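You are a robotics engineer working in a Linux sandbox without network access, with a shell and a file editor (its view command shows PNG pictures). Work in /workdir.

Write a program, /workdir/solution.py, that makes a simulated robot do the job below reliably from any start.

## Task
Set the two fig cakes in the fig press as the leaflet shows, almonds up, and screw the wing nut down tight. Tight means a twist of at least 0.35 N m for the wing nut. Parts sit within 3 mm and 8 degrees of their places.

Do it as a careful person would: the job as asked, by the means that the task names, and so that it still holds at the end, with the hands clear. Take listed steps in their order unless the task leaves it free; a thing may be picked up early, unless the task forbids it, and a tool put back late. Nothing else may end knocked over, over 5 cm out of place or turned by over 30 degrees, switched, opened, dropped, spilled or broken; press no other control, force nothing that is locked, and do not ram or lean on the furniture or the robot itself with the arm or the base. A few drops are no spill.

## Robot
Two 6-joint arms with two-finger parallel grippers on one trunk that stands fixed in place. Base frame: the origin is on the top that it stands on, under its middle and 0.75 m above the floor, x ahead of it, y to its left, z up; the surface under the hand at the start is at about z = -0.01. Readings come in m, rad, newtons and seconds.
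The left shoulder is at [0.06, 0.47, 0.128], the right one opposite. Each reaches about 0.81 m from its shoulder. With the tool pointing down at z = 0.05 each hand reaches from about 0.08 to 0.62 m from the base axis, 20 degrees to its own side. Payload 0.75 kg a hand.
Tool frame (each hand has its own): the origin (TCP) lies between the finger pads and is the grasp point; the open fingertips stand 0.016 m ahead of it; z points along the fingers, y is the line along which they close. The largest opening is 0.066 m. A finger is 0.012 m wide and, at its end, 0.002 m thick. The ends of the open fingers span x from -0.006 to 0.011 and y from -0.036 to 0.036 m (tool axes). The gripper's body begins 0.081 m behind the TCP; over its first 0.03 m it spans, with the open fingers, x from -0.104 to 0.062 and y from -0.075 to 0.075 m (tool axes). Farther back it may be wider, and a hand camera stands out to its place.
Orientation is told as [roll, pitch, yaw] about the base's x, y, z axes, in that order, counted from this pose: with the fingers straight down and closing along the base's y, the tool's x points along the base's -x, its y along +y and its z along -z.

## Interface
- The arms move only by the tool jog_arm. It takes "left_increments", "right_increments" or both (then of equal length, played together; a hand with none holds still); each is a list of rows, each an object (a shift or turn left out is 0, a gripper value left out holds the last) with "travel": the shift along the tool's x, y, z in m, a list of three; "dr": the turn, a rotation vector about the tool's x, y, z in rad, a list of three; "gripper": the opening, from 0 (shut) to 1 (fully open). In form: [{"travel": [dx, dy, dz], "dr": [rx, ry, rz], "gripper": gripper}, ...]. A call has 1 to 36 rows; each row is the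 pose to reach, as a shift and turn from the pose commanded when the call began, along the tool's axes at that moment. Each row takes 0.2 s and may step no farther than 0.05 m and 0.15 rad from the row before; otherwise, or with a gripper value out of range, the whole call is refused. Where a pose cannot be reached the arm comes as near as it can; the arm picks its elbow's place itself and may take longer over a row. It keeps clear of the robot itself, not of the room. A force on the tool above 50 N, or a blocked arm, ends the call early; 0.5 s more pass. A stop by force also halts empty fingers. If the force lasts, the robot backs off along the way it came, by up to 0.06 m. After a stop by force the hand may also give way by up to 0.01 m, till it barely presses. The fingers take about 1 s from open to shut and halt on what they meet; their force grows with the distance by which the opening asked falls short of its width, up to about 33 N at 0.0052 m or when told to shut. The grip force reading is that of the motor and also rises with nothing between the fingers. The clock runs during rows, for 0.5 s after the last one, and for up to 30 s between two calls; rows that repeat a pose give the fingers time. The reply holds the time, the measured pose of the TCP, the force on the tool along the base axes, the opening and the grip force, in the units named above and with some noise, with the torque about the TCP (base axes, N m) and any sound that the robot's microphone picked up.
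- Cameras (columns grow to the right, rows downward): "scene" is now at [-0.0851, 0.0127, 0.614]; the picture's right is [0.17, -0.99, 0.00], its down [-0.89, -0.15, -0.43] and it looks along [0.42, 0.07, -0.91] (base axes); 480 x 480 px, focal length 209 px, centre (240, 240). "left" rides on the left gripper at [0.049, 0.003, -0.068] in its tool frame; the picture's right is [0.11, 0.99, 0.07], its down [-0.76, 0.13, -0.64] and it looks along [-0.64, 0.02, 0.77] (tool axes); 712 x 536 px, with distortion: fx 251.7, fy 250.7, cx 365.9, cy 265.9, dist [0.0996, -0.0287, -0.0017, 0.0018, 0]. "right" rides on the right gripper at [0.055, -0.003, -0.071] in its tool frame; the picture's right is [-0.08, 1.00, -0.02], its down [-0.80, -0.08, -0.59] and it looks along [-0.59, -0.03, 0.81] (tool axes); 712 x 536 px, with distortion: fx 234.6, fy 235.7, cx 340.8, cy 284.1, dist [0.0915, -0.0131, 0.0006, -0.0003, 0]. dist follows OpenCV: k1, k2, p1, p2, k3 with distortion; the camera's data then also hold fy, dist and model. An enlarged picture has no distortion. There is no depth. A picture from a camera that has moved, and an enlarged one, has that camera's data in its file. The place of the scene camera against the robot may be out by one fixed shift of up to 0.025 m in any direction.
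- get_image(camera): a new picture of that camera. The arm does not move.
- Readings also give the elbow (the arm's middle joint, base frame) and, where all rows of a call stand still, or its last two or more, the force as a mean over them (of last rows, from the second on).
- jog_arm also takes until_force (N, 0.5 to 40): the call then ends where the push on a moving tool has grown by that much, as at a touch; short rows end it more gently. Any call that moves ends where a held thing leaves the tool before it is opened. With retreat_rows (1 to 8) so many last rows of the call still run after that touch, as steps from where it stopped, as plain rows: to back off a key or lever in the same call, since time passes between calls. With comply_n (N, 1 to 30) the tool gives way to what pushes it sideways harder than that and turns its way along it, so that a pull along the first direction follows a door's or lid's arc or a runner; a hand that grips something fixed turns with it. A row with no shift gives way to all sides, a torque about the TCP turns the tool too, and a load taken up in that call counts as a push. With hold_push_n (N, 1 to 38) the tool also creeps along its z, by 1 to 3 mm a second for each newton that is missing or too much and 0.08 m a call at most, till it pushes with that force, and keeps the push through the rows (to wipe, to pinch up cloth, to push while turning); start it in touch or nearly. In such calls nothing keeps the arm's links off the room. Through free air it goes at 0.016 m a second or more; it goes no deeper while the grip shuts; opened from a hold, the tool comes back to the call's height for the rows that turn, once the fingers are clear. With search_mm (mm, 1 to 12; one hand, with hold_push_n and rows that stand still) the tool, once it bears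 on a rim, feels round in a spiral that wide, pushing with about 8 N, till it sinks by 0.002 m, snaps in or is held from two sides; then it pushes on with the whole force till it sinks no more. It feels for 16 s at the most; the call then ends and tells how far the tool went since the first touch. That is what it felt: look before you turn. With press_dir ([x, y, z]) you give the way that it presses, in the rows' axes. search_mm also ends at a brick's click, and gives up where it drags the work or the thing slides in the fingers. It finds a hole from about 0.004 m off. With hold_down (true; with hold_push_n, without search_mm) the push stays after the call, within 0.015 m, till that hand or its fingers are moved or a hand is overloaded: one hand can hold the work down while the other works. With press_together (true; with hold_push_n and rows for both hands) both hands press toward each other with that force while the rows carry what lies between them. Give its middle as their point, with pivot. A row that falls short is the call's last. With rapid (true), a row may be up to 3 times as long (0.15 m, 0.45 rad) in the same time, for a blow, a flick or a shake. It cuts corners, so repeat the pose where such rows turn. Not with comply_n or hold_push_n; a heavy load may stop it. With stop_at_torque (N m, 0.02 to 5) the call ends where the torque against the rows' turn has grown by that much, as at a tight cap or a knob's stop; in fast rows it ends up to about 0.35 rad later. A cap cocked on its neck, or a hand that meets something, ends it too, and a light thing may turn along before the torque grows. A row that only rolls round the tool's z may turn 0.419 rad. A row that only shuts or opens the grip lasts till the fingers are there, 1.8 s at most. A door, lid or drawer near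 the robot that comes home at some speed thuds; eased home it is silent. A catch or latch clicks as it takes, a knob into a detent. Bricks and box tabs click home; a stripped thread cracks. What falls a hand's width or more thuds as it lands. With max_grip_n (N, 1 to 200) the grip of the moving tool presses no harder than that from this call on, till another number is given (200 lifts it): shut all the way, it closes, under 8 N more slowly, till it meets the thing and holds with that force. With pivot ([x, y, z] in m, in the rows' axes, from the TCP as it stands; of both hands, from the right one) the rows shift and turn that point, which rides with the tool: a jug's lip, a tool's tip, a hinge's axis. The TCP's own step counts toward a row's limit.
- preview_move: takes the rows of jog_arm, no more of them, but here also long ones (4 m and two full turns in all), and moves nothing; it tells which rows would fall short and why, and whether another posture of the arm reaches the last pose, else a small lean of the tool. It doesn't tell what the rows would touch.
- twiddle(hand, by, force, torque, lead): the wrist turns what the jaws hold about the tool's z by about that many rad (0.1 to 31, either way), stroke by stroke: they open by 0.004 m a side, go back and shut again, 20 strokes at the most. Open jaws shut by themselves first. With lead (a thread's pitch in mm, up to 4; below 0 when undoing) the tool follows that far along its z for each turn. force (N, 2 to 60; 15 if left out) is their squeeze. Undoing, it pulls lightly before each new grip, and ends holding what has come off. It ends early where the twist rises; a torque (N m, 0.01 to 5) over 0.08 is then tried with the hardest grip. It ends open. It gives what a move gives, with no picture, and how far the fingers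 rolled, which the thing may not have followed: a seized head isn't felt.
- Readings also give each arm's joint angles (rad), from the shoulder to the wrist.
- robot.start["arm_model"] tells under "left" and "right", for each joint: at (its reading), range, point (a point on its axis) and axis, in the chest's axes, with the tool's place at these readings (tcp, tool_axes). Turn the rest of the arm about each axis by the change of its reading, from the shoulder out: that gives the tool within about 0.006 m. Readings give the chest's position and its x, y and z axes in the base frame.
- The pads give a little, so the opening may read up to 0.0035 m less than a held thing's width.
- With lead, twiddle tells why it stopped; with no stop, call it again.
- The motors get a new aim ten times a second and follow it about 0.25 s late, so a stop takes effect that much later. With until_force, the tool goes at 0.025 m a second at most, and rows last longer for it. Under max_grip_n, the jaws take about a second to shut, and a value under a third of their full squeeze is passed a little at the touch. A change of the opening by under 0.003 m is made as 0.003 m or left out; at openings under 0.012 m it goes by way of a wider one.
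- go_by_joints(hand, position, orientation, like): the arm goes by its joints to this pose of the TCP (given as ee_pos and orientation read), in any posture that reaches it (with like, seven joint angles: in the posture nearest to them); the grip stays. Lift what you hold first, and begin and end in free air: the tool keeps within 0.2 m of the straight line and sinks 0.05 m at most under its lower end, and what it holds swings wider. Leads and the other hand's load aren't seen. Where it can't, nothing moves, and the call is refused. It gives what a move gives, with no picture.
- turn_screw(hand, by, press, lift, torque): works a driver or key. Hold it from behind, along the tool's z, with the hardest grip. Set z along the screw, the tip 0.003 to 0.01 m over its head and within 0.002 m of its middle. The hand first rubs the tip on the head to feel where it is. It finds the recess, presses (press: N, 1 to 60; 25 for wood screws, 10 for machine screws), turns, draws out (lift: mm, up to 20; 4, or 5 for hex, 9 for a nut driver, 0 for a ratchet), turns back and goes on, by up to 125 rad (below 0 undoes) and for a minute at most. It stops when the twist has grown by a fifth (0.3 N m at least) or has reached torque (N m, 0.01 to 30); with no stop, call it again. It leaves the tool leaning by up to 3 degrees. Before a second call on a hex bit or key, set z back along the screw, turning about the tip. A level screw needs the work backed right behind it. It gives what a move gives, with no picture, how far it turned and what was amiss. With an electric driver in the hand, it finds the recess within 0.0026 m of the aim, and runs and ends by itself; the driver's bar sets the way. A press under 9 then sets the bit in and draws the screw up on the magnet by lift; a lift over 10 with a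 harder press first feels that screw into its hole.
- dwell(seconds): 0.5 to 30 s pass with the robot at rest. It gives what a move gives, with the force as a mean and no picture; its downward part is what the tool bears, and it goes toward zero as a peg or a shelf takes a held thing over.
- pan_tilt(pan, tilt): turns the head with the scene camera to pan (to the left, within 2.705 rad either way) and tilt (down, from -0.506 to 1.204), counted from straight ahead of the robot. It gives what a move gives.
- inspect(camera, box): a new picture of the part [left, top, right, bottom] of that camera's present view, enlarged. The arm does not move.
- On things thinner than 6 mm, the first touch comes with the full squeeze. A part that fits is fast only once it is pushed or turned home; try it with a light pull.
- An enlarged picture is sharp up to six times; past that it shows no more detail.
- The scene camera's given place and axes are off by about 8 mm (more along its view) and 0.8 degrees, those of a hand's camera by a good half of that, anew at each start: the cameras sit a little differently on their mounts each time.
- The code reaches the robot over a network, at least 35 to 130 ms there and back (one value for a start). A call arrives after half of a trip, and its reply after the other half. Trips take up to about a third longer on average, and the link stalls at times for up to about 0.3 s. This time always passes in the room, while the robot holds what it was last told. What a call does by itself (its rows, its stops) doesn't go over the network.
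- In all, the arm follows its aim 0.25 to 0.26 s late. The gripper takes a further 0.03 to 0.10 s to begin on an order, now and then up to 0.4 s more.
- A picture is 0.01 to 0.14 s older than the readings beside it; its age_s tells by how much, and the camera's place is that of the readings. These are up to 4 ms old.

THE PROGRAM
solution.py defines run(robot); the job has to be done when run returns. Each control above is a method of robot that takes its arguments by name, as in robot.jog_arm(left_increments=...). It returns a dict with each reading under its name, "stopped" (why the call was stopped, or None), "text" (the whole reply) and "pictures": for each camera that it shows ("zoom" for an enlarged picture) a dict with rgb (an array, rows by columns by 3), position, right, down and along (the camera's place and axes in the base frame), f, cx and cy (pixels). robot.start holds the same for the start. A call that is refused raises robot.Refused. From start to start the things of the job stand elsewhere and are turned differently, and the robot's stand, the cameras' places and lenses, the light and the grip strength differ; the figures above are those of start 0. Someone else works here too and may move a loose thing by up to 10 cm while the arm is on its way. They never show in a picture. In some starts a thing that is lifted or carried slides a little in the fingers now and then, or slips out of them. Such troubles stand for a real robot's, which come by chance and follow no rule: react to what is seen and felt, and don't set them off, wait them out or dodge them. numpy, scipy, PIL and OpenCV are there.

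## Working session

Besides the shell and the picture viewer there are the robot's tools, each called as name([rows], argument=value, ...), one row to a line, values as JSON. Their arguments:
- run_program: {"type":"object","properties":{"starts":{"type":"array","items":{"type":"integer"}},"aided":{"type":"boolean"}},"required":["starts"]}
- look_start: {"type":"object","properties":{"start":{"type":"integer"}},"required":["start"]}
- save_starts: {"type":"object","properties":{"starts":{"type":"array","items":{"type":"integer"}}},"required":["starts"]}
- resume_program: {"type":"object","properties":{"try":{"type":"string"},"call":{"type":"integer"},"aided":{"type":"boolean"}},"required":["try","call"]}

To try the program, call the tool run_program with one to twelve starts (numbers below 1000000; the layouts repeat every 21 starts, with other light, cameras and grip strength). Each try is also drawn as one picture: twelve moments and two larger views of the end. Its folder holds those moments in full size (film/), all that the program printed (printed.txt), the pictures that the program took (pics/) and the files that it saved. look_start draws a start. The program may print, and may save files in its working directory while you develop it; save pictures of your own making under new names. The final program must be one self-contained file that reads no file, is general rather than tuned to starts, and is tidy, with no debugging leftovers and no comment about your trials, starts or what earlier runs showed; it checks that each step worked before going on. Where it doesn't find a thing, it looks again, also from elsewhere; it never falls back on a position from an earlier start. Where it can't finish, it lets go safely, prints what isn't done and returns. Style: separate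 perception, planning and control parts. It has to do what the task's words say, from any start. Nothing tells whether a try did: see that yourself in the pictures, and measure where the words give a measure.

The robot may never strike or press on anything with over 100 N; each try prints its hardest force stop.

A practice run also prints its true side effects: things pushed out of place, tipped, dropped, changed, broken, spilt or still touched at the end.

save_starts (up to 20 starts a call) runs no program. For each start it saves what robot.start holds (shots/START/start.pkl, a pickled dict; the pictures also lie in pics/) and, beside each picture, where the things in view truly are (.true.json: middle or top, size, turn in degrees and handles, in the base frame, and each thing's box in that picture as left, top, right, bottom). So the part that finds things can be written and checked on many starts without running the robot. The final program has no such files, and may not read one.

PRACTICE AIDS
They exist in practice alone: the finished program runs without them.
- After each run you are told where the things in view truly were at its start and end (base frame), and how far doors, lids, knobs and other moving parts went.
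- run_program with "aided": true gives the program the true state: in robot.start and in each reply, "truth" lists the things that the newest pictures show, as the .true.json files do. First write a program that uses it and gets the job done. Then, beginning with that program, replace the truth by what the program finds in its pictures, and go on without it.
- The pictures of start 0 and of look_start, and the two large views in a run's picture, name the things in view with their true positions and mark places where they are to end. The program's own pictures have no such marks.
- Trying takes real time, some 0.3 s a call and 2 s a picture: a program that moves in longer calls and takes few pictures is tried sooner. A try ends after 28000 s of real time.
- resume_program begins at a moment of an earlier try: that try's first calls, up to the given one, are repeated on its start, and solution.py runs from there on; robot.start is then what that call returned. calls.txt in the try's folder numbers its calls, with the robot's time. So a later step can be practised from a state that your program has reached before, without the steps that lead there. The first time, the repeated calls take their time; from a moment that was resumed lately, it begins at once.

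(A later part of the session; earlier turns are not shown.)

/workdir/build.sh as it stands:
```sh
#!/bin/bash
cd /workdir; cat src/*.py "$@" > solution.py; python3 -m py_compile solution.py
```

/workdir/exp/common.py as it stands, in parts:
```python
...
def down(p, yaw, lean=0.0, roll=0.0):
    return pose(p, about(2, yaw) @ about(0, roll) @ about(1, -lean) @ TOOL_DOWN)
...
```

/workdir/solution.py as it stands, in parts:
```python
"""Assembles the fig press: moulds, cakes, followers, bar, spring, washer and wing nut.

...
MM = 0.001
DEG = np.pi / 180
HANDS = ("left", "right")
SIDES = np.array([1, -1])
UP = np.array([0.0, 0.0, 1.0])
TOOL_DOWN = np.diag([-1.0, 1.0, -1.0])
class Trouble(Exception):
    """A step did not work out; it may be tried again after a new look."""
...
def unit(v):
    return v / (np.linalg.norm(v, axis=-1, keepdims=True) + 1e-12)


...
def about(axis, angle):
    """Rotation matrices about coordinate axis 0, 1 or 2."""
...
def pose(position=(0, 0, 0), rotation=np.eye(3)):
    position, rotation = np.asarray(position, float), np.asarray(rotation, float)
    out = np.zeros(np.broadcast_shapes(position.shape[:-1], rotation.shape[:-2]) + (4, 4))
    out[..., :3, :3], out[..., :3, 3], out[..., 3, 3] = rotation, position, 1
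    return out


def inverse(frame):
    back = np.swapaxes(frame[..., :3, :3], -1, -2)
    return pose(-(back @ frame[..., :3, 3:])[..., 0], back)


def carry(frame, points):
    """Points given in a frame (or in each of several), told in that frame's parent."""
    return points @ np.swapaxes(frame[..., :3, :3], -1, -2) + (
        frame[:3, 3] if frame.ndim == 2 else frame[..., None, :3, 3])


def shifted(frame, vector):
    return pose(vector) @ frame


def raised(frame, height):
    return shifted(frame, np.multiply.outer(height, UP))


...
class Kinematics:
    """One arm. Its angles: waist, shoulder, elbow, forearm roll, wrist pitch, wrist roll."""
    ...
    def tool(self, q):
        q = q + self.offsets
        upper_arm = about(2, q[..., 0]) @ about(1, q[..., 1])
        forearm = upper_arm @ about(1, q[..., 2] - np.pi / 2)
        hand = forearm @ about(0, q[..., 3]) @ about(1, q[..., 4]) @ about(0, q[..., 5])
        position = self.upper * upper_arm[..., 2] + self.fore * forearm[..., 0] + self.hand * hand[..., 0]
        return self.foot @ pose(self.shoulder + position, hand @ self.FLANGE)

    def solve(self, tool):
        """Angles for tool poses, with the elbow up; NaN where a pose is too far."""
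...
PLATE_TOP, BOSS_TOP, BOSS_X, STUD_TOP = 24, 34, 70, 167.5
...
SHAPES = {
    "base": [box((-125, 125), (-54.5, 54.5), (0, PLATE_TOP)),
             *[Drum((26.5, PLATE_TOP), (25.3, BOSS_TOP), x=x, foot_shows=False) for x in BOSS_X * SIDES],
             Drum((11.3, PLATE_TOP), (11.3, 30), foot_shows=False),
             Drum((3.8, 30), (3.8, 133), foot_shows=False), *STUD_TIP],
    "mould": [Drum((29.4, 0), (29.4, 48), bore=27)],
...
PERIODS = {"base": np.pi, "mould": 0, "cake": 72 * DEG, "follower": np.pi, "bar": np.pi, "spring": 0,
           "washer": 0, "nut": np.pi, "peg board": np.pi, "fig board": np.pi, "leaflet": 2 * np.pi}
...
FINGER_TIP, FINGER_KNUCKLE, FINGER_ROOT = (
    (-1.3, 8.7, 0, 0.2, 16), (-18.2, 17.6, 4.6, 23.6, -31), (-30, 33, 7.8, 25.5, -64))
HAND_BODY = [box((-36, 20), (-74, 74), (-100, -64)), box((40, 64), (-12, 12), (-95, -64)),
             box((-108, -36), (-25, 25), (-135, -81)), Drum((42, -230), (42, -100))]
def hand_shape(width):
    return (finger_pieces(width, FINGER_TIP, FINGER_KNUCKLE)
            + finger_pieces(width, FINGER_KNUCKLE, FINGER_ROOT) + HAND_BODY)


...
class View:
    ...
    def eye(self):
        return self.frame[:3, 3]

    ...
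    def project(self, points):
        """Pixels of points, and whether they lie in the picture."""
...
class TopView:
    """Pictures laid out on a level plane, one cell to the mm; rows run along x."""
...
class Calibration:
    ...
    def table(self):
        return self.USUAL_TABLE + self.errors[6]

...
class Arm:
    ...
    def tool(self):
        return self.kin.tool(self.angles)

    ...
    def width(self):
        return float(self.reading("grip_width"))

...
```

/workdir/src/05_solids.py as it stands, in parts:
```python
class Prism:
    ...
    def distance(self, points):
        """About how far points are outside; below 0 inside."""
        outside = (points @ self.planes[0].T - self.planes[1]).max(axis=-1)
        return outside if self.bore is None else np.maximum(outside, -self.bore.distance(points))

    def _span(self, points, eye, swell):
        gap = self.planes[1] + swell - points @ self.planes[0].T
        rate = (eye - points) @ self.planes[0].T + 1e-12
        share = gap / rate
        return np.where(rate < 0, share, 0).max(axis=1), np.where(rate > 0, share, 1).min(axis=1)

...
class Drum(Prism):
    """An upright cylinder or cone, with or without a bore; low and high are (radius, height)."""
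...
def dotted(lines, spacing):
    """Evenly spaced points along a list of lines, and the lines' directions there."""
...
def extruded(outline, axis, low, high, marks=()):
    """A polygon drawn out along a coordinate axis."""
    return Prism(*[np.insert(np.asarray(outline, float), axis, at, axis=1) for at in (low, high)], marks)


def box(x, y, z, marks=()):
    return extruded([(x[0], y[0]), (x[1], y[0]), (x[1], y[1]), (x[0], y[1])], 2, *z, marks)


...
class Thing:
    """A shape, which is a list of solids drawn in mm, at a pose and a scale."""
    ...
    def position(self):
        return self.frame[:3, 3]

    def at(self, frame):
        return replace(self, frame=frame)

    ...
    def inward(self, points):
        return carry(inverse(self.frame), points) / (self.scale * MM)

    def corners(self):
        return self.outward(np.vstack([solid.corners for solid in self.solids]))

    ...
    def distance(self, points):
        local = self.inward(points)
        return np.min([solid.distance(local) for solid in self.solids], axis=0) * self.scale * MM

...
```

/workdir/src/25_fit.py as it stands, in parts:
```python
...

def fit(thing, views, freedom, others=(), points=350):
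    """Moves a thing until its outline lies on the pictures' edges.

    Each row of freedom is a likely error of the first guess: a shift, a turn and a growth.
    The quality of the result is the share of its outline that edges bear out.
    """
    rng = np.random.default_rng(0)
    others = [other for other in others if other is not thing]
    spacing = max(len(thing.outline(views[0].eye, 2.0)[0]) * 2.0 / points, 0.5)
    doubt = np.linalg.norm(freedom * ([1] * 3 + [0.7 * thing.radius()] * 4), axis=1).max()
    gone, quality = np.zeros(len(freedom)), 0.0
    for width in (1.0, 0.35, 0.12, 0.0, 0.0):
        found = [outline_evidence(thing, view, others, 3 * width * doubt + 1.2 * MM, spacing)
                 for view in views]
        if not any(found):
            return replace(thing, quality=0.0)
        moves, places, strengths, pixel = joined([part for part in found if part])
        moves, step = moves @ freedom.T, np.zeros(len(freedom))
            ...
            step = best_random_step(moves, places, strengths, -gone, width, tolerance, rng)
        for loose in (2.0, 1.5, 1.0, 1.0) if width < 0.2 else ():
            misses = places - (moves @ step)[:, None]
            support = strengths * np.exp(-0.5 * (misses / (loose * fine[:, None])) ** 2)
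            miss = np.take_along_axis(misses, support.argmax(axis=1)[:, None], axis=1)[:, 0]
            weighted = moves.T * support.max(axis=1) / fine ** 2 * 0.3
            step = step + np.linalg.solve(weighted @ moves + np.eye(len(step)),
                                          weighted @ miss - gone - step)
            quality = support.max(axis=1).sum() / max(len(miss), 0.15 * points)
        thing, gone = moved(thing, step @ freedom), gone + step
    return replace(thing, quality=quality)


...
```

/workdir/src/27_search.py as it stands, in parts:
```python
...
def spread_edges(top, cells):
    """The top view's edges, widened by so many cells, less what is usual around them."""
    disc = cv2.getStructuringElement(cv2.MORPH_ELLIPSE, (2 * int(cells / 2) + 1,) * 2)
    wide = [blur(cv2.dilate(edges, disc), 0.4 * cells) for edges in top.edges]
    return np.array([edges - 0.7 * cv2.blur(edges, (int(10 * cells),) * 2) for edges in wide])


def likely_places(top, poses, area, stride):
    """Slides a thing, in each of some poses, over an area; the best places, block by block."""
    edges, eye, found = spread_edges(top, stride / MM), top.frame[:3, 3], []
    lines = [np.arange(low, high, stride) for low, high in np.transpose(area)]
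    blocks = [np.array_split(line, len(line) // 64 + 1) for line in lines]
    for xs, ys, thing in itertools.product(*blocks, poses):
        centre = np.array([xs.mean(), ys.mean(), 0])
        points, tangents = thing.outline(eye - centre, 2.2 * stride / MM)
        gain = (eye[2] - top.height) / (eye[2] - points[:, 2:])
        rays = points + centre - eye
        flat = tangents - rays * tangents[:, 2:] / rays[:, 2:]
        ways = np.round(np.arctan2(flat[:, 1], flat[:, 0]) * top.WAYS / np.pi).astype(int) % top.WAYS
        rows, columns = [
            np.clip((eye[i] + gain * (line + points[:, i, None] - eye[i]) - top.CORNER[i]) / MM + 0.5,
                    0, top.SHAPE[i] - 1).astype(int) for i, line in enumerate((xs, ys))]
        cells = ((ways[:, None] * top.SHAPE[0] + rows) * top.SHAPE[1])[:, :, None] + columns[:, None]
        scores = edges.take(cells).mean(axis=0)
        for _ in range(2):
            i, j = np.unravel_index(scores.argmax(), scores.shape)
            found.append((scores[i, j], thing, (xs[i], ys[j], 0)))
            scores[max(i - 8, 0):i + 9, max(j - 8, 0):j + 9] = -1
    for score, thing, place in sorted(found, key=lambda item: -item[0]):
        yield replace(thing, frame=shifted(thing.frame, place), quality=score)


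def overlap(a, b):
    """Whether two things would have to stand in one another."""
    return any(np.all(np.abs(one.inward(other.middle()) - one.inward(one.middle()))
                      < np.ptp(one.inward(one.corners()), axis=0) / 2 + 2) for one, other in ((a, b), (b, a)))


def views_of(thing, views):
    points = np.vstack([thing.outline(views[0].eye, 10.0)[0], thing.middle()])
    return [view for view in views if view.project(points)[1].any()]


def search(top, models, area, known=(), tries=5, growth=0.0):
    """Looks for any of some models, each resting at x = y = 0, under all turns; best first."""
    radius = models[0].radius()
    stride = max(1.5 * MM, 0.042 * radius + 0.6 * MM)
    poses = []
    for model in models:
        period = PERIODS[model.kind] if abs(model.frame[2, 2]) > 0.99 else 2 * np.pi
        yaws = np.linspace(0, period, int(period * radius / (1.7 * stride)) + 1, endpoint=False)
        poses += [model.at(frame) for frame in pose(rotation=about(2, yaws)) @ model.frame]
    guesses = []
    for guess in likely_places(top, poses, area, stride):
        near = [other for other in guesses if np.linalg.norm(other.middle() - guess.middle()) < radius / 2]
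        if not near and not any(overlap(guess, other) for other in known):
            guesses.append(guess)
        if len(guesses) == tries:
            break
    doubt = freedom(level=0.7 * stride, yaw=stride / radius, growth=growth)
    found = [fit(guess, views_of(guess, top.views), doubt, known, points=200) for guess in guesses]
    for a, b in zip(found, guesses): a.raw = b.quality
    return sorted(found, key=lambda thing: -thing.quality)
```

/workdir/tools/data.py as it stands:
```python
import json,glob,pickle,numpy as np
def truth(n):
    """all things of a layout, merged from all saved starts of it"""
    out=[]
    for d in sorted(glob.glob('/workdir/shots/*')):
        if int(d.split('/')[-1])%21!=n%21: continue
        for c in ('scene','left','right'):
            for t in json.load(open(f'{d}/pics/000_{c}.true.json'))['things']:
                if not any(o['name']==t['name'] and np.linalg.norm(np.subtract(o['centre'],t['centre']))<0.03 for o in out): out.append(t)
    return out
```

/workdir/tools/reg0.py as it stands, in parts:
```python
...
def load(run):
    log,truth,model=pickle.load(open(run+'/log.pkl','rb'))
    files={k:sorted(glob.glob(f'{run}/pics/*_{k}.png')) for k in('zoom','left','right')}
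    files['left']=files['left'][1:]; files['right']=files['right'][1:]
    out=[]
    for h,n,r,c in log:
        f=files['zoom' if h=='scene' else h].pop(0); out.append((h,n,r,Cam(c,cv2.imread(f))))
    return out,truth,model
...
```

```bash
cd /workdir && cat > src/30_world.py <<'E'
# ======================================================================================
# Perception: what stands where
# ======================================================================================

# Turns (axis, angle) that take a part from upright to the other ways in which it can lie.
RESTS = {"mould": [(0, 90)], "cake": [(0, 90), (0, 180)], "bar": [(0, 90)], "spring": [(0, 90)],
         "follower": [(0, 101), (1, 110), (0, 90), (1, 90), (0, 180)], "nut": [(0, 95), (0, 123)]}


def rests(kind):
    return [np.eye(3)] + [about(axis, angle * DEG) for axis, angle in RESTS.get(kind, ())]


def robot_fixtures():
    """The robot's own parts that stand on the table."""
    foot = [box((-160, 106), (-110, 110), (-10, 2)), Drum((108, 0), (108, 22)), Drum((80, 0), (80, 95)),
            Drum((58, 0), (58, 170)), box((-160, 0), (-55, 55), (0, 75))]
    mast = [Drum((52, -10), (52, 50)), extruded([(35, 0), (-130, 600), (-200, 600), (-35, 0)], 1, -35, 35)]
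    return [Thing("robot", foot, pose((0.06, y, 0))) for y in 0.47 * SIDES] + [Thing("robot", mast, pose())]


class World:
    """All that is known of the things on the table."""

    AREA = np.array([(-0.08, -0.55), (0.64, 0.6)])
    LEAFLET_AREA = np.array([(0.2, -0.6), (0.75, 0.7)])
    SEEN = 0.4

    def __init__(self, table):
        self.table, self.scale = table, 1.0
        self.fixed = robot_fixtures()
        self.loose = []
        self.press = []
        self.ground = [thing.position for thing in self.fixed]

    @property
    def things(self):
        return self.fixed + self.loose + self.press

    @property
    def base(self):
        return self.press[0]

    def resting(self, kind, rotation=np.eye(3), level=0.0, scale=None):
        """A thing at x = y = 0 whose lowest point is so many of its mm over the table."""
        thing = Thing(kind, SHAPES[kind], pose(rotation=rotation), scale or self.scale)
        lift = self.table + level * thing.scale * MM - thing.corners()[:, 2].min()
        return thing.at(raised(thing.frame, lift))

    def _of_unknown_size(self, kind, top, area):
        models = [self.resting(kind, scale=scale) for scale in (0.93, 0.98, 1.03, 1.08)]
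        return search(top, models, area, self.things, growth=0.02)[0]

    def find_leaflet(self, whole_view):
        leaflet = self._of_unknown_size("leaflet", TopView([whole_view], 0.3), self.LEAFLET_AREA)
        if leaflet.quality > 0.3:
            self.fixed.append(leaflet)

    def find_base(self, top):
        base = self._of_unknown_size("base", top, self.AREA)
        if base.quality > self.SEEN:
            self.press, self.scale = [base], base.scale
            self.ground += list(base.corners())

    def find_parts(self, top, kind, count, area, rotations, level):
        models = [self.resting(kind, rotation, level) for rotation in rotations]
        found = search(top, models, area, self.things, tries=count + 3, depth=4 * MM)
        for thing in found:
            if count and thing.quality > self.SEEN and not any(overlap(thing, t) for t in self.loose):
                self.loose.append(thing)
                self.ground += list(thing.corners())
                count -= 1

    def find_board(self, top, kind, carries):
        places = [thing.position[:2] for thing in self.loose if thing.kind in carries]
        if places:
            area = np.median(places, axis=0) - 0.05 * SIDES[:, None]
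            self.fixed.append(self._of_unknown_size(kind, top, area))

    def move_press(self, base):
        """Takes in a new pose of the base, which carries all that is on it."""
        step = base.frame @ inverse(self.base.frame)
        for thing in self.press:
            thing.frame = step @ thing.frame


E
cat > src/40_plan.py <<'E'
# ======================================================================================
# Planning
# ======================================================================================

def skin(solids, spacing):
    """Points, in m, along the edges and just under the faces of solids drawn in mm."""
    points = []
    for solid in solids:
        lines = [np.linspace(low, high, int((high - low) / spacing) + 2)
                 for low, high in zip(solid.corners.min(axis=0), solid.corners.max(axis=0))]
        grid = np.stack(np.meshgrid(*lines), axis=-1).reshape(-1, 3)
        points += [grid[np.abs(solid.distance(grid)) < 0.15 * spacing], solid.corners]
    return MM * np.vstack(points)


BODY_POINTS = skin(HAND_BODY, 9)


def hand_points(width):
    lines = [line for finger in hand_shape(width)[:4] for line in finger.lines]
    tips = np.vstack([finger.corners[:4] for finger in hand_shape(width + 3 * MM)[:2]])
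    return np.vstack([MM * tips, MM * dotted(lines, 7)[0], BODY_POINTS])


class Relief:
    """A height map of the table, against which the hand and its load are kept clear.

    Ground far from everything that was seen counts as taken up by unknown things.
    """

    CELL, CORNER, SHAPE = 2 * MM, np.array([-0.3, -0.85]), (600, 850)
    MARGINS = np.array([2, 5, 9, 14, 22]) * MM
    UNKNOWN_HEIGHT, KNOWN_BORDER = 0.17, 0.085

    def __init__(self, world, without=None):
        self.table = world.table
        hull = cv2.convexHull(self._cells(np.array(world.ground))[:, ::-1].astype(np.int32))
        away = cv2.distanceTransform(cv2.fillConvexPoly(np.ones(self.SHAPE, np.uint8), hull, 0),
                                     cv2.DIST_L2, 3) * self.CELL
        self.heights = (world.table + self.UNKNOWN_HEIGHT * (away > self.KNOWN_BORDER)).astype(np.float32)
        for thing in world.things:
            for solid in thing.solids if thing is not without else ():
                self._draw(thing, solid)
        if without is not None:
            foot = without.corners()[:, 2].min()
            self.heights[np.abs(self.heights - foot) < 5 * MM] = foot
        self.widened = [cv2.dilate(self.heights, cv2.getStructuringElement(
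            cv2.MORPH_ELLIPSE, (2 * round(margin / self.CELL) + 1,) * 2)) for margin in self.MARGINS]

    def _cells(self, points):
        return np.clip((points[..., :2] - self.CORNER) / self.CELL + 0.5,
                       0, np.array(self.SHAPE) - 1).astype(int)

    def _draw(self, thing, solid):
        cells = self._cells(thing.outward(solid.corners))
        part = tuple(slice(low, high + 1) for low, high in zip(cells.min(axis=0), cells.max(axis=0)))
        places = self.CORNER + self.CELL * np.mgrid[part].reshape(2, -1).T
        below = np.insert(places, 2, -0.2, axis=1)
        enter, leave = solid.span(thing.inward(below), thing.inward(below + UP), 0.0)
        tops = np.where(leave > enter, leave - 0.2, -1).reshape(self.heights[part].shape)
        self.heights[part] = np.maximum(self.heights[part], tops)

    def under(self, points, level=0):
        """The greatest height within one of the margins of each point."""
        return self.widened[level].take(self._cells(points) @ (self.SHAPE[1], 1))

    def lifts(self, tools, points, levels=range(len(MARGINS))):
        """How far each tool pose has to rise to keep each margin; fingertips may come close."""
        spots = carry(tools, points)
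        cells = self._cells(spots) @ (self.SHAPE[1], 1)
        share = np.clip((FINGER_TIP[-1] * MM - points[:, 2]) / 0.08, 0.02, 1)
        return np.array([(self.widened[level].take(cells) + self.MARGINS[level] * share
                          - spots[..., 2]).max(axis=-1) for level in levels])

    def travel_lift(self, tools, points, gap=18 * MM):
        spots = carry(tools, points)
        return (self.under(spots, -1) + gap - spots[..., 2]).max(axis=-1)


@dataclass
class Hold:
    """Where the pads take a part (mm), along which of its axes they close, and on what width."""

    point: tuple
    axis: int
    width: float
    cost: float = 0.0


HOLDS = {
    "mould": [Hold((0, 0, 34), 0, 58.8)],
    "cake": [Hold((0, 0, 21), 0, 50), Hold((0, 0, 14), 0, 50, 1.5)],
    "follower": [Hold((0, 0, 35), 1, 39.8), Hold((0, 0, 28), 0, 30, 0.3)],
    "bar": [Hold((0, 0, 11), 1, 20), Hold((0, 0, 9), 2, 18, 1.0),
            *[Hold((x, 0, 11), 1, 20, 1.5) for x in 18 * SIDES]],
    "spring": [Hold((0, 0, 20), 0, 17.4)],
    "washer": [Hold((0, 0, 2), 0, 26), Hold((0, 0, 6.9), 0, 26, 0.5), Hold((0, 0, 8), 0, 26, 1.2)],
    "nut": [Hold((0, 0, 9), 1, 20)],
}
PAD = np.array([2.5, 0, 10]) * MM
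ALIKE_UPSIDE_DOWN = ("mould", "bar", "spring", "washer")


@dataclass
class Grasp:
    frame: np.ndarray
    width: float
    cost: float = 0.0

    @property
    def opening(self):
        return min(self.width + 12 * MM, 66 * MM)


@dataclass
class Seat:
    """Where a part is to go: its pose, the height over it at which the part first meets what
    guides it, and the greatest height from which it may be let go."""

    frame: np.ndarray
    entry: float = 0.0
    drop: float = 0.0
    plumb: bool = False


@dataclass
class Move:
    cost: float
    hand: str = None
    grasp: Grasp = None
    seat: Seat = None


def grasps_of(thing):
    return [Grasp(pose(np.multiply(hold.point, thing.scale * MM),
                       closing[hold.axis] @ about(1, lean * DEG) @ TOOL_DOWN) @ pose(-PAD),
                  hold.width * thing.scale * MM, hold.cost)
            for closing in [(about(2, np.pi / 2), np.eye(3), about(0, np.pi / 2))]
            for hold in HOLDS[thing.kind] for lean in (*range(-40, 41, 10), *np.outer(
                SIDES, (50, 65, 80, 95, 110, 130, 145)).ravel())]


def twins(kind):
    """The motions, in a part's own frame, after which it fills the same space."""
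    step = 180 if PERIODS[kind] == np.pi else 15
    turns = pose(rotation=about(2, np.arange(0, 360, step) * DEG))
    if kind not in ALIKE_UPSIDE_DOWN:
        return turns
    flip = pose((0, 0, SHAPES[kind][0].corners[:, 2].max() * MM), about(0, np.pi))
    return np.concatenate([turns, turns @ flip])


def reach_cost(kin, tools):
    """Grows as the arm is stretched out or nears a limit; infinite where it does not reach."""
    q = kin.solve(tools)
    spare = kin.spare(q)
    cost = 4 * np.maximum(1.1 - q[..., 2], 0) ** 2 + 8 * np.maximum(0.35 - spare, 0) ** 2
    return np.where((spare > 0.08) & (q[..., 2] > 0.3) & (q[..., 4] > 0.3), cost, np.inf)


class Planner:
    """Chooses the hand, the grasp and, where one move will not do, a place to set a part down."""

    TIGHTNESS_COSTS = np.array([5.0, 2.2, 1.0, 0.35, 0.0])
    HOVER, RELAY_COST = 0.035, 2.0

    def __init__(self, world, arms, thing):
        self.world, self.arms, self.thing = world, arms, thing
        self.relief = Relief(world, without=thing)
        self.twins = twins(thing.kind)
        self.twins[:, :3, 3] *= thing.scale

    def rate(self, seat, grasp):
        """For a part at a seat: the tool's poses, and each hand's costs for them."""
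        tools = seat.frame @ self.twins @ grasp.frame
        lean = np.arccos(np.clip(-tools[:, 2, 2], -1, 1))
        cost = np.where(lean < (8 if seat.plumb else 62) * DEG, (lean / (32 * DEG)) ** 2, np.inf)
        costs = np.array([cost + np.maximum(reach_cost(kin, tools),
                                            reach_cost(kin, raised(tools, seat.entry + self.HOVER)))
                          + 0.02 * np.abs(np.nan_to_num(kin.solve(tools)[:, 5]))
                          for kin in map(self.arms.get, HANDS)])
        some = np.isfinite(costs).any(axis=0)
        if some.any():
            lifts = np.maximum(self.relief.lifts(tools[some], hand_points(grasp.opening)), 0)
            options = np.where(lifts <= seat.drop, self.TIGHTNESS_COSTS[:, None] + 20 * lifts, np.inf)
            costs[:, some] += options.min(axis=0)
            tools[some] = raised(tools[some], np.choose(options.argmin(axis=0), lifts))
        return tools, costs

    def _table(self, seat, grasps):
        """Costs by grasp, hand and twin."""
        return np.array([self.rate(seat, grasp)[1] + grasp.cost / 2 for grasp in grasps])

    def _best(self, grasps, taking, putting, seat):
        costs = taking.min(axis=2) + putting.min(axis=2)
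        index, hand = np.unravel_index(costs.argmin(), costs.shape)
        twin = self.twins[taking[index, hand].argmin()]
        return Move(costs.min(), HANDS[hand], replace(grasps[index], frame=twin @ grasps[index].frame), seat)

    def _free_places(self, rotation, near, count):
        """Free places on the bare table, by how near they are to the farthest of some points."""
        model = self.world.resting(self.thing.kind, rotation)
        round_ = PERIODS[model.kind] != np.pi and abs(rotation[2, 2]) > 0.99
        yaws = np.arange(0, 1 if round_ else 180 if rotation[2, 2] > 0.99 else 360, 20) * DEG
        spots = np.mgrid[0.06:0.5:0.012, -0.3:0.3:0.012, 0:1].reshape(3, -1).T
        frames = (pose(spots[:, None], about(2, yaws)) @ model.frame).reshape(-1, 4, 4)
        outline = carry(frames, skin(model.solids, 12)[::2] * model.scale)
        crowded = [self.relief.under(outline, level).max(axis=1) > self.world.table + 5.5 * MM
                   for level in (2, 4)]
        far = np.linalg.norm(frames[:, None, :2, 3] - np.array(near)[:, :2], axis=-1).max(axis=1)
        far = np.where(crowded[0], np.inf, far + 0.03 * crowded[1])
        for _ in range(count):
            best = frames[far.argmin()]
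            if np.isfinite(far.min()):
                yield Seat(best, drop=7 * MM if model.kind == "washer" else 1 * MM)
            far[np.linalg.norm((frames - best)[:, :3] * (0.03, 0.03, 0.03, 1), axis=(1, 2)) < 0.025] = np.inf

    def next_move(self, seats):
        """The best move of the part to one of the seats, or else toward them."""
        grasps = grasps_of(self.thing)
        taking = self._table(Seat(self.thing.frame), grasps)
        puttings = [self._table(seat, grasps) for seat in seats]
        moves = [self._best(grasps, taking, putting, seat) for putting, seat in zip(puttings, seats)]
        least = taking.min() + np.min(puttings) + self.RELAY_COST
        if min(move.cost for move in moves) > least:
            tilt = min(map(tilt_of, self.thing.frame @ self.twins))
            shoulders = [kin.shoulder for kin in self.arms.values()]
            for rotation in rests(self.thing.kind)[:1 if tilt < 2.4 else 2]:
                places = [*self._free_places(rotation, shoulders, 24),
                          *self._free_places(rotation, [self.thing.position], 12 * (tilt > 0.5))]
                for place in places:
                    there = self._table(place, grasps)
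                    move = self._best(grasps, taking, there, place)
                    if place.drop > 1 * MM:
                        there = self._table(Seat(place.frame), grasps)
                    onward = self._best(grasps, there, np.min(puttings, axis=0), None).cost
                    move.cost += self.RELAY_COST + (min(onward, 15) if tilt > 0.5 else onward)
                    moves.append(move)
        best = min(moves, key=lambda move: move.cost)
        if np.isinf(best.cost):
            raise Trouble(f"there is no way to move the {self.thing.kind}")
        return best


def route(kin, start, target, relief, points):
    """Joint angles along which the hand and its load pass clear of everything to a pose."""
    shares = np.linspace(0, 1, 41)
    direct = kin.tool(start + shares[:, None] * (kin.solve(target) - start))
    outward = unit((direct[:, :3, 3] - kin.shoulder) * (1, 1, 0))
    best, least = None, np.inf
    for bulge in (0, -0.04, -0.09, -0.15, -0.22, 0.05, 0.1) if not np.isnan(direct).any() else ():
        tools = shifted(direct, bulge * np.sin(np.pi * shares)[:, None] * outward)
        lifts = relief.travel_lift(tools, points)
        lifts = np.maximum(lifts - np.interp(shares, (0, 0.1, 0.9, 1), np.clip(
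            (lifts[0], 0, 0, lifts[-1]), 0, 12 * MM)), 0)
        along = np.cumsum(np.linalg.norm(np.diff(tools[:, :3, 3], axis=0, prepend=tools[:1, :3, 3]), axis=1)
                          + 1 * MM)
        lifts = np.max(lifts - 1.2 * np.maximum(np.abs(along - along[:, None]) - 0.01, 0), axis=1)
        ramp = np.linspace(0, 1, 5)[:-1]
        tools = np.concatenate([raised(tools[0], ramp * lifts[0]), raised(tools, lifts),
                                raised(tools[-1], ramp[::-1] * lifts[-1])])
        path = kin.solve(tools)
        length = np.linalg.norm(np.diff(tools[:, :3, 3], axis=0) * (1, 1, 2), axis=1).sum()
        if kin.spare(path).min() > 0.02 and path[:, 2].min() > 0.2 and length < least:
            best, least = path[1:], length
    if best is None:
        raise Trouble("there is no clear way for the arm")
    return best


E
python3 - <<'E'
p='/workdir/src/05_solids.py'; s=open(p).read()
s=s.replace('''    def _span(self, points, eye, swell):
''','''    def span(self, points, eye, swell):
        """The shares of the way from each point to the eye where it enters and leaves the solid."""
''').replace("._span(",".span(")
open(p,'w').write(s)
p='/workdir/src/27_search.py'; s=open(p).read()
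s=s.replace('''    edges, eye, found = spread_edges(top, stride / MM), top.frame[:3, 3], []
''','''    eye, found = top.frame[:3, 3], []
    edges = spread_edges(top, stride / MM * (eye[2] - top.height) / (eye[2] - poses[0].position[2]))
''')
s=s.replace("tries=5, growth=0.0):","tries=5, growth=0.0, depth=0.0):")
s=s.replace('''    found = [fit(guess, views_of(guess, top.views), doubt, known, points=200) for guess in guesses]
    for a, b in zip(found, guesses): a.raw = b.quality
''','''    found = [fit(guess, views_of(guess, top.views), np.vstack([doubt, along_sight(guess, top.frame, depth)]),
                 known, points=200, in_sight=0.6) for guess in guesses]
''')
s=s.replace('''def views_of(thing, views):
    points = np.vstack([thing.outline(views[0].eye, 10.0)[0], thing.middle()])
    return [view for view in views if view.project(points)[1].any()]
''','''def views_of(thing, views):
    points = np.vstack([thing.outline(views[0].eye, 10.0)[0], thing.middle()])
    return [view for view in views if view.project(points)[1].any()] or views[:1]
''')
a=s.index("def overlap"); b=s.index("def views_of")
s=s[:a]+'''def overlap(a, b):
    """Whether two things would have to stand in one another."""
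    def holds(one, other):
        middle = one.inward(other.middle())
        return any(np.max(solid.planes[0] @ middle - solid.planes[1]) < 1 for solid in one.solids)

    return holds(a, b) or holds(b, a)


'''+s[b:]
open(p,'w').write(s)
p='/workdir/src/25_fit.py'; s=open(p).read()
s=s.replace("others=(), points=350):","others=(), points=350, in_sight=0.15):").replace("0.15 * points","in_sight * points")
s=s.replace("    doubt = np","    points = len(thing.outline(views[0].eye, spacing)[0])\n    doubt = np")
s+='''def along_sight(thing, camera, length):
    """The freedom of a thing to be nearer to a camera, or farther from it."""
    return np.append(length * unit(thing.middle() - camera[:3, 3]), np.zeros(4))


'''
open(p,'w').write(s)
E
cat > src/45_leaflet.py <<'E'
# The leaflet's steps: each part, its places along the base and its height there, the height at
# which it first meets what guides it (all in mm), and how far it may drop into its place.
STEPS = [("mould", (BOSS_X, -BOSS_X), PLATE_TOP, BOSS_TOP, 0),
         ("cake", (BOSS_X, -BOSS_X), BOSS_TOP, 72, 34),
         ("follower", (BOSS_X, -BOSS_X), 60, 72, 0),
         ("bar", (0,), 92, STUD_TOP, 0),
         ("spring", (0,), 110, STUD_TOP, 15),
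         ("washer", (0,), 140, STUD_TOP, 10),
         ("nut", (0,), 145, STUD_TOP, 0)]


def seat_on(base, step, x):
    kind, _, height, entry, drop = step
    size = base.scale * MM
    return Seat(base.frame @ pose((x * size, 0, height * size)), (entry - height) * size, drop * size,
                plumb=kind == "nut")


E
./build.sh exp/common.py
cat > tools/plantest.py <<'E'
import sys; sys.path[:0]=['/workdir','/workdir/tools']
from solution import *
import data
N={'press base':'base','steel mould':'mould','fig cake':'cake','wooden follower':'follower','press bar':'bar','press spring':'spring','brass washer':'washer','wing nut':'nut'}
def world_of(n):
    TT=data.truth(n); b=[t for t in TT if t['name']=='press base'][0]; w=World(b['foot_top_z'][0]); w.scale=b['size'][0]/.25
    for t in TT:
        k=N.get(t['name'],t['name']); F=pose(t['centre'][:2]+[t['foot_top_z'][0]],about(2,t['yaw']*DEG))
        if k not in SHAPES: continue
        th=Thing(k,SHAPES[k],F,w.scale)
        if k=='leaflet': th.scale=t['size'][0]/.42; th.frame=F@pose((0,-t['size'][1]/2,0))
        else: w.ground+=list(th.corners())
        if k=='fig board': th.scale=t['size'][0]/.17
        (w.press if k=='base' else w.loose if k in HOLDS else w.fixed).append(th)
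    st=pickle.load(open(f'/workdir/shots/{n}/start.pkl','rb'))
    return w,{h:Kinematics(st['arm_model'][h],st['chest position']) for h in HANDS}
if __name__=='__main__':
  for n in map(int,sys.argv[1:]):
    w,kin=world_of(n); out=[]; t0=time.process_time()
    for step in STEPS:
        xs=list(step[1])
        while xs:
            seats=[seat_on(w.base,step,x) for x in xs]; parts=[t for t in w.loose if t.kind==step[0]]
            th=max(parts,key=lambda t:t.position[1]); i=int(np.argmax([s.frame[1,3] for s in seats]))
            try: m=Planner(w,kin,th).next_move([seats[i]])
            except Trouble as e: out.append(step[0]+' FAIL'); xs.pop(i); w.loose.remove(th); th.frame=seats[i].frame; w.press.append(th); continue
            lean=np.degrees(np.arccos(-m.grasp.frame[2,2]))*np.sign(m.grasp.frame[2,0])
            out.append('%s%s %s%.0f(%.1f)'%(step[0][:3],'' if m.seat is seats[i] else '*',m.hand[0],lean,m.cost)); th.frame=m.seat.frame
            if m.seat is seats[i]: xs.pop(i); w.loose.remove(th); w.press.append(th)
            if len(out)>25: break
    print(n,', '.join(out),'cpu %.0f'%(time.process_time()-t0),flush=True)
E
export OMP_NUM_THREADS=1 OPENBLAS_NUM_THREADS=1; (timeout 500 python3 tools/plantest.py 0 1 2 3 4 5 6 7 8 9 > /tmp/o1 2>&1 & timeout 500 python3 tools/plantest.py 10 11 12 13 14 15 16 17 18 19 >/tmp/o2 2>&1; wait; cat /tmp/o1 /tmp/o2)
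```

```text
0 mou l10(0.2), mou l10(0.3), cak l10(0.7), cak l10(0.8), fol l-30(2.1), fol r20(1.1), bar* r-10(4.6), bar l-20(2.1), spr l0(1.0), was l-10(0.7), nut* r0(3.1), nut l0(1.0) cpu 5
1 mou l20(0.9), mou r10(0.6), cak l-30(2.5), cak r10(1.3), fol l20(1.2), fol l30(2.4), bar* r0(3.2), bar l0(1.1), spr l0(1.0), was l0(0.4), nut l0(1.0) cpu 4
2 mou l10(0.2), mou r10(0.5), cak l10(0.7), cak l10(0.7), fol l0(0.0), fol r-10(0.7), bar* r0(3.2), bar l0(1.0), spr l-10(1.2), was l-20(1.5), nut* r0(3.1), nut l0(1.0) cpu 5
3 mou l10(0.2), mou l10(0.4), cak l-20(2.0), cak r10(0.7), fol* r0(2.2), fol l-10(0.2), fol r-10(0.2), bar r-20(1.9), spr l0(1.1), was l0(0.4), nut l0(1.1) cpu 3
4 mou l10(0.2), mou r10(0.2), cak* r0(2.9), cak l10(0.9), cak r10(0.7), fol l-10(0.2), fol r-10(0.2), bar r-20(2.0), spr l0(1.1), was l0(0.5), nut l0(1.1) cpu 4
5 mou l10(0.2), mou l0(0.7), cak l10(0.7), cak l-10(1.1), fol l20(1.5), fol r-10(0.2), bar r-10(1.3), spr r-10(1.4), was r-10(0.7), nut r0(1.9) cpu 2
6 mou l10(0.2), mou l10(0.3), cak l10(0.7), cak l10(0.9), fol* r0(2.2), fol l-10(0.2), fol r-10(0.3), bar r30(3.3), spr l-10(1.5), was l-20(2.0), nut* r0(3.1), nut l0(1.0) cpu 4
7 mou l10(0.2), mou l10(0.2), cak l-20(1.8), cak r-10(0.7), fol l20(1.2), fol r-10(0.2), bar r-20(2.6), spr l0(1.0), was l0(0.4), nut l0(1.0) cpu 2
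8 mou l10(0.2), mou r10(0.2), cak l-20(1.8), cak r10(0.7), fol l0(0.0), fol r0(0.2), bar r-20(2.2), spr l0(1.0), was l0(0.4), nut l0(2.1) cpu 2
9 mou l10(0.6), mou l10(0.5), cak* r0(2.8), cak l10(0.7), cak r10(0.7), fol* r0(2.2), fol l-10(0.2), fol r-10(0.2), bar r-30(2.9), spr l-10(1.2), was l0(0.6), nut l0(1.2) cpu 5
10 mou l-10(0.2), mou l0(0.6), cak l-10(0.7), cak l-10(1.1), fol l10(2.0), fol r-10(0.2), bar r-10(2.7), spr r-10(1.7), was r-10(0.9), nut r0(2.9) cpu 2
11 mou l10(0.2), mou l0(1.2), cak r-10(1.9), cak r10(0.7), fol* r0(2.1), fol l0(0.1), fol r0(0.0), bar r-10(1.6), spr l-10(1.2), was l-10(0.7), nut l0(1.7) cpu 3
12 mou l10(0.2), mou l10(0.5), cak l-10(0.7), cak l-10(1.1), fol* r-10(2.5), fol l-10(0.3), fol r-10(0.2), bar r-30(2.8), spr r-20(2.1), was r-20(1.4), nut* r-10(5.1), nut l0(2.2) cpu 4
13 mou l10(0.2), mou r10(0.4), cak l10(0.7), cak l10(0.8), fol l20(1.8), fol r-10(0.5), bar* r0(3.4), bar l0(1.0), spr l-10(1.5), was l-20(2.3), nut* r0(3.0), nut l0(1.0) cpu 5
14 mou l10(0.2), mou r10(0.3), cak l10(0.7), cak l10(0.7), fol l-10(0.2), fol r-10(0.4), bar r-30(3.3), spr l0(1.5), was l-20(1.7), nut* r0(3.8), nut l0(1.4) cpu 5
15 mou l-10(0.2), mou r-10(0.2), cak l-10(0.7), cak l-10(1.1), fol l-10(0.2), fol r-10(0.2), bar r30(3.0), spr r-20(2.7), was r-20(1.9), nut* r0(3.2), nut l0(1.2) cpu 2
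16 mou l10(0.2), mou r-10(0.2), cak l-20(1.8), cak r-10(0.7), fol l-10(0.2), fol r-10(0.2), bar r-30(3.0), spr l0(1.0), was l0(0.4), nut l0(1.0) cpu 2
17 mou l10(1.2), mou l10(0.4), cak l10(0.7), cak l0(0.9), fol l-10(0.2), fol r-10(0.2), bar l-20(2.1), spr r-20(1.9), was r-10(1.2), nut* r0(3.1), nut l0(1.0) cpu 3
18 mou l10(0.2), mou r20(1.0), cak l10(0.7), cak* l0(2.7), cak r10(0.7), fol r0(1.0), fol r0(0.0), bar r-10(1.3), spr r-10(1.2), was r-10(0.7), nut r0(2.4) cpu 4
19 mou l20(1.8), mou r10(0.3), cak l10(0.7), cak l-10(1.1), fol l-10(0.2), fol* l0(2.3), fol r-10(0.3), bar r20(3.1), spr r-20(2.4), was r-20(1.7), nut* r0(3.1), nut l0(1.1) cpu 4
```

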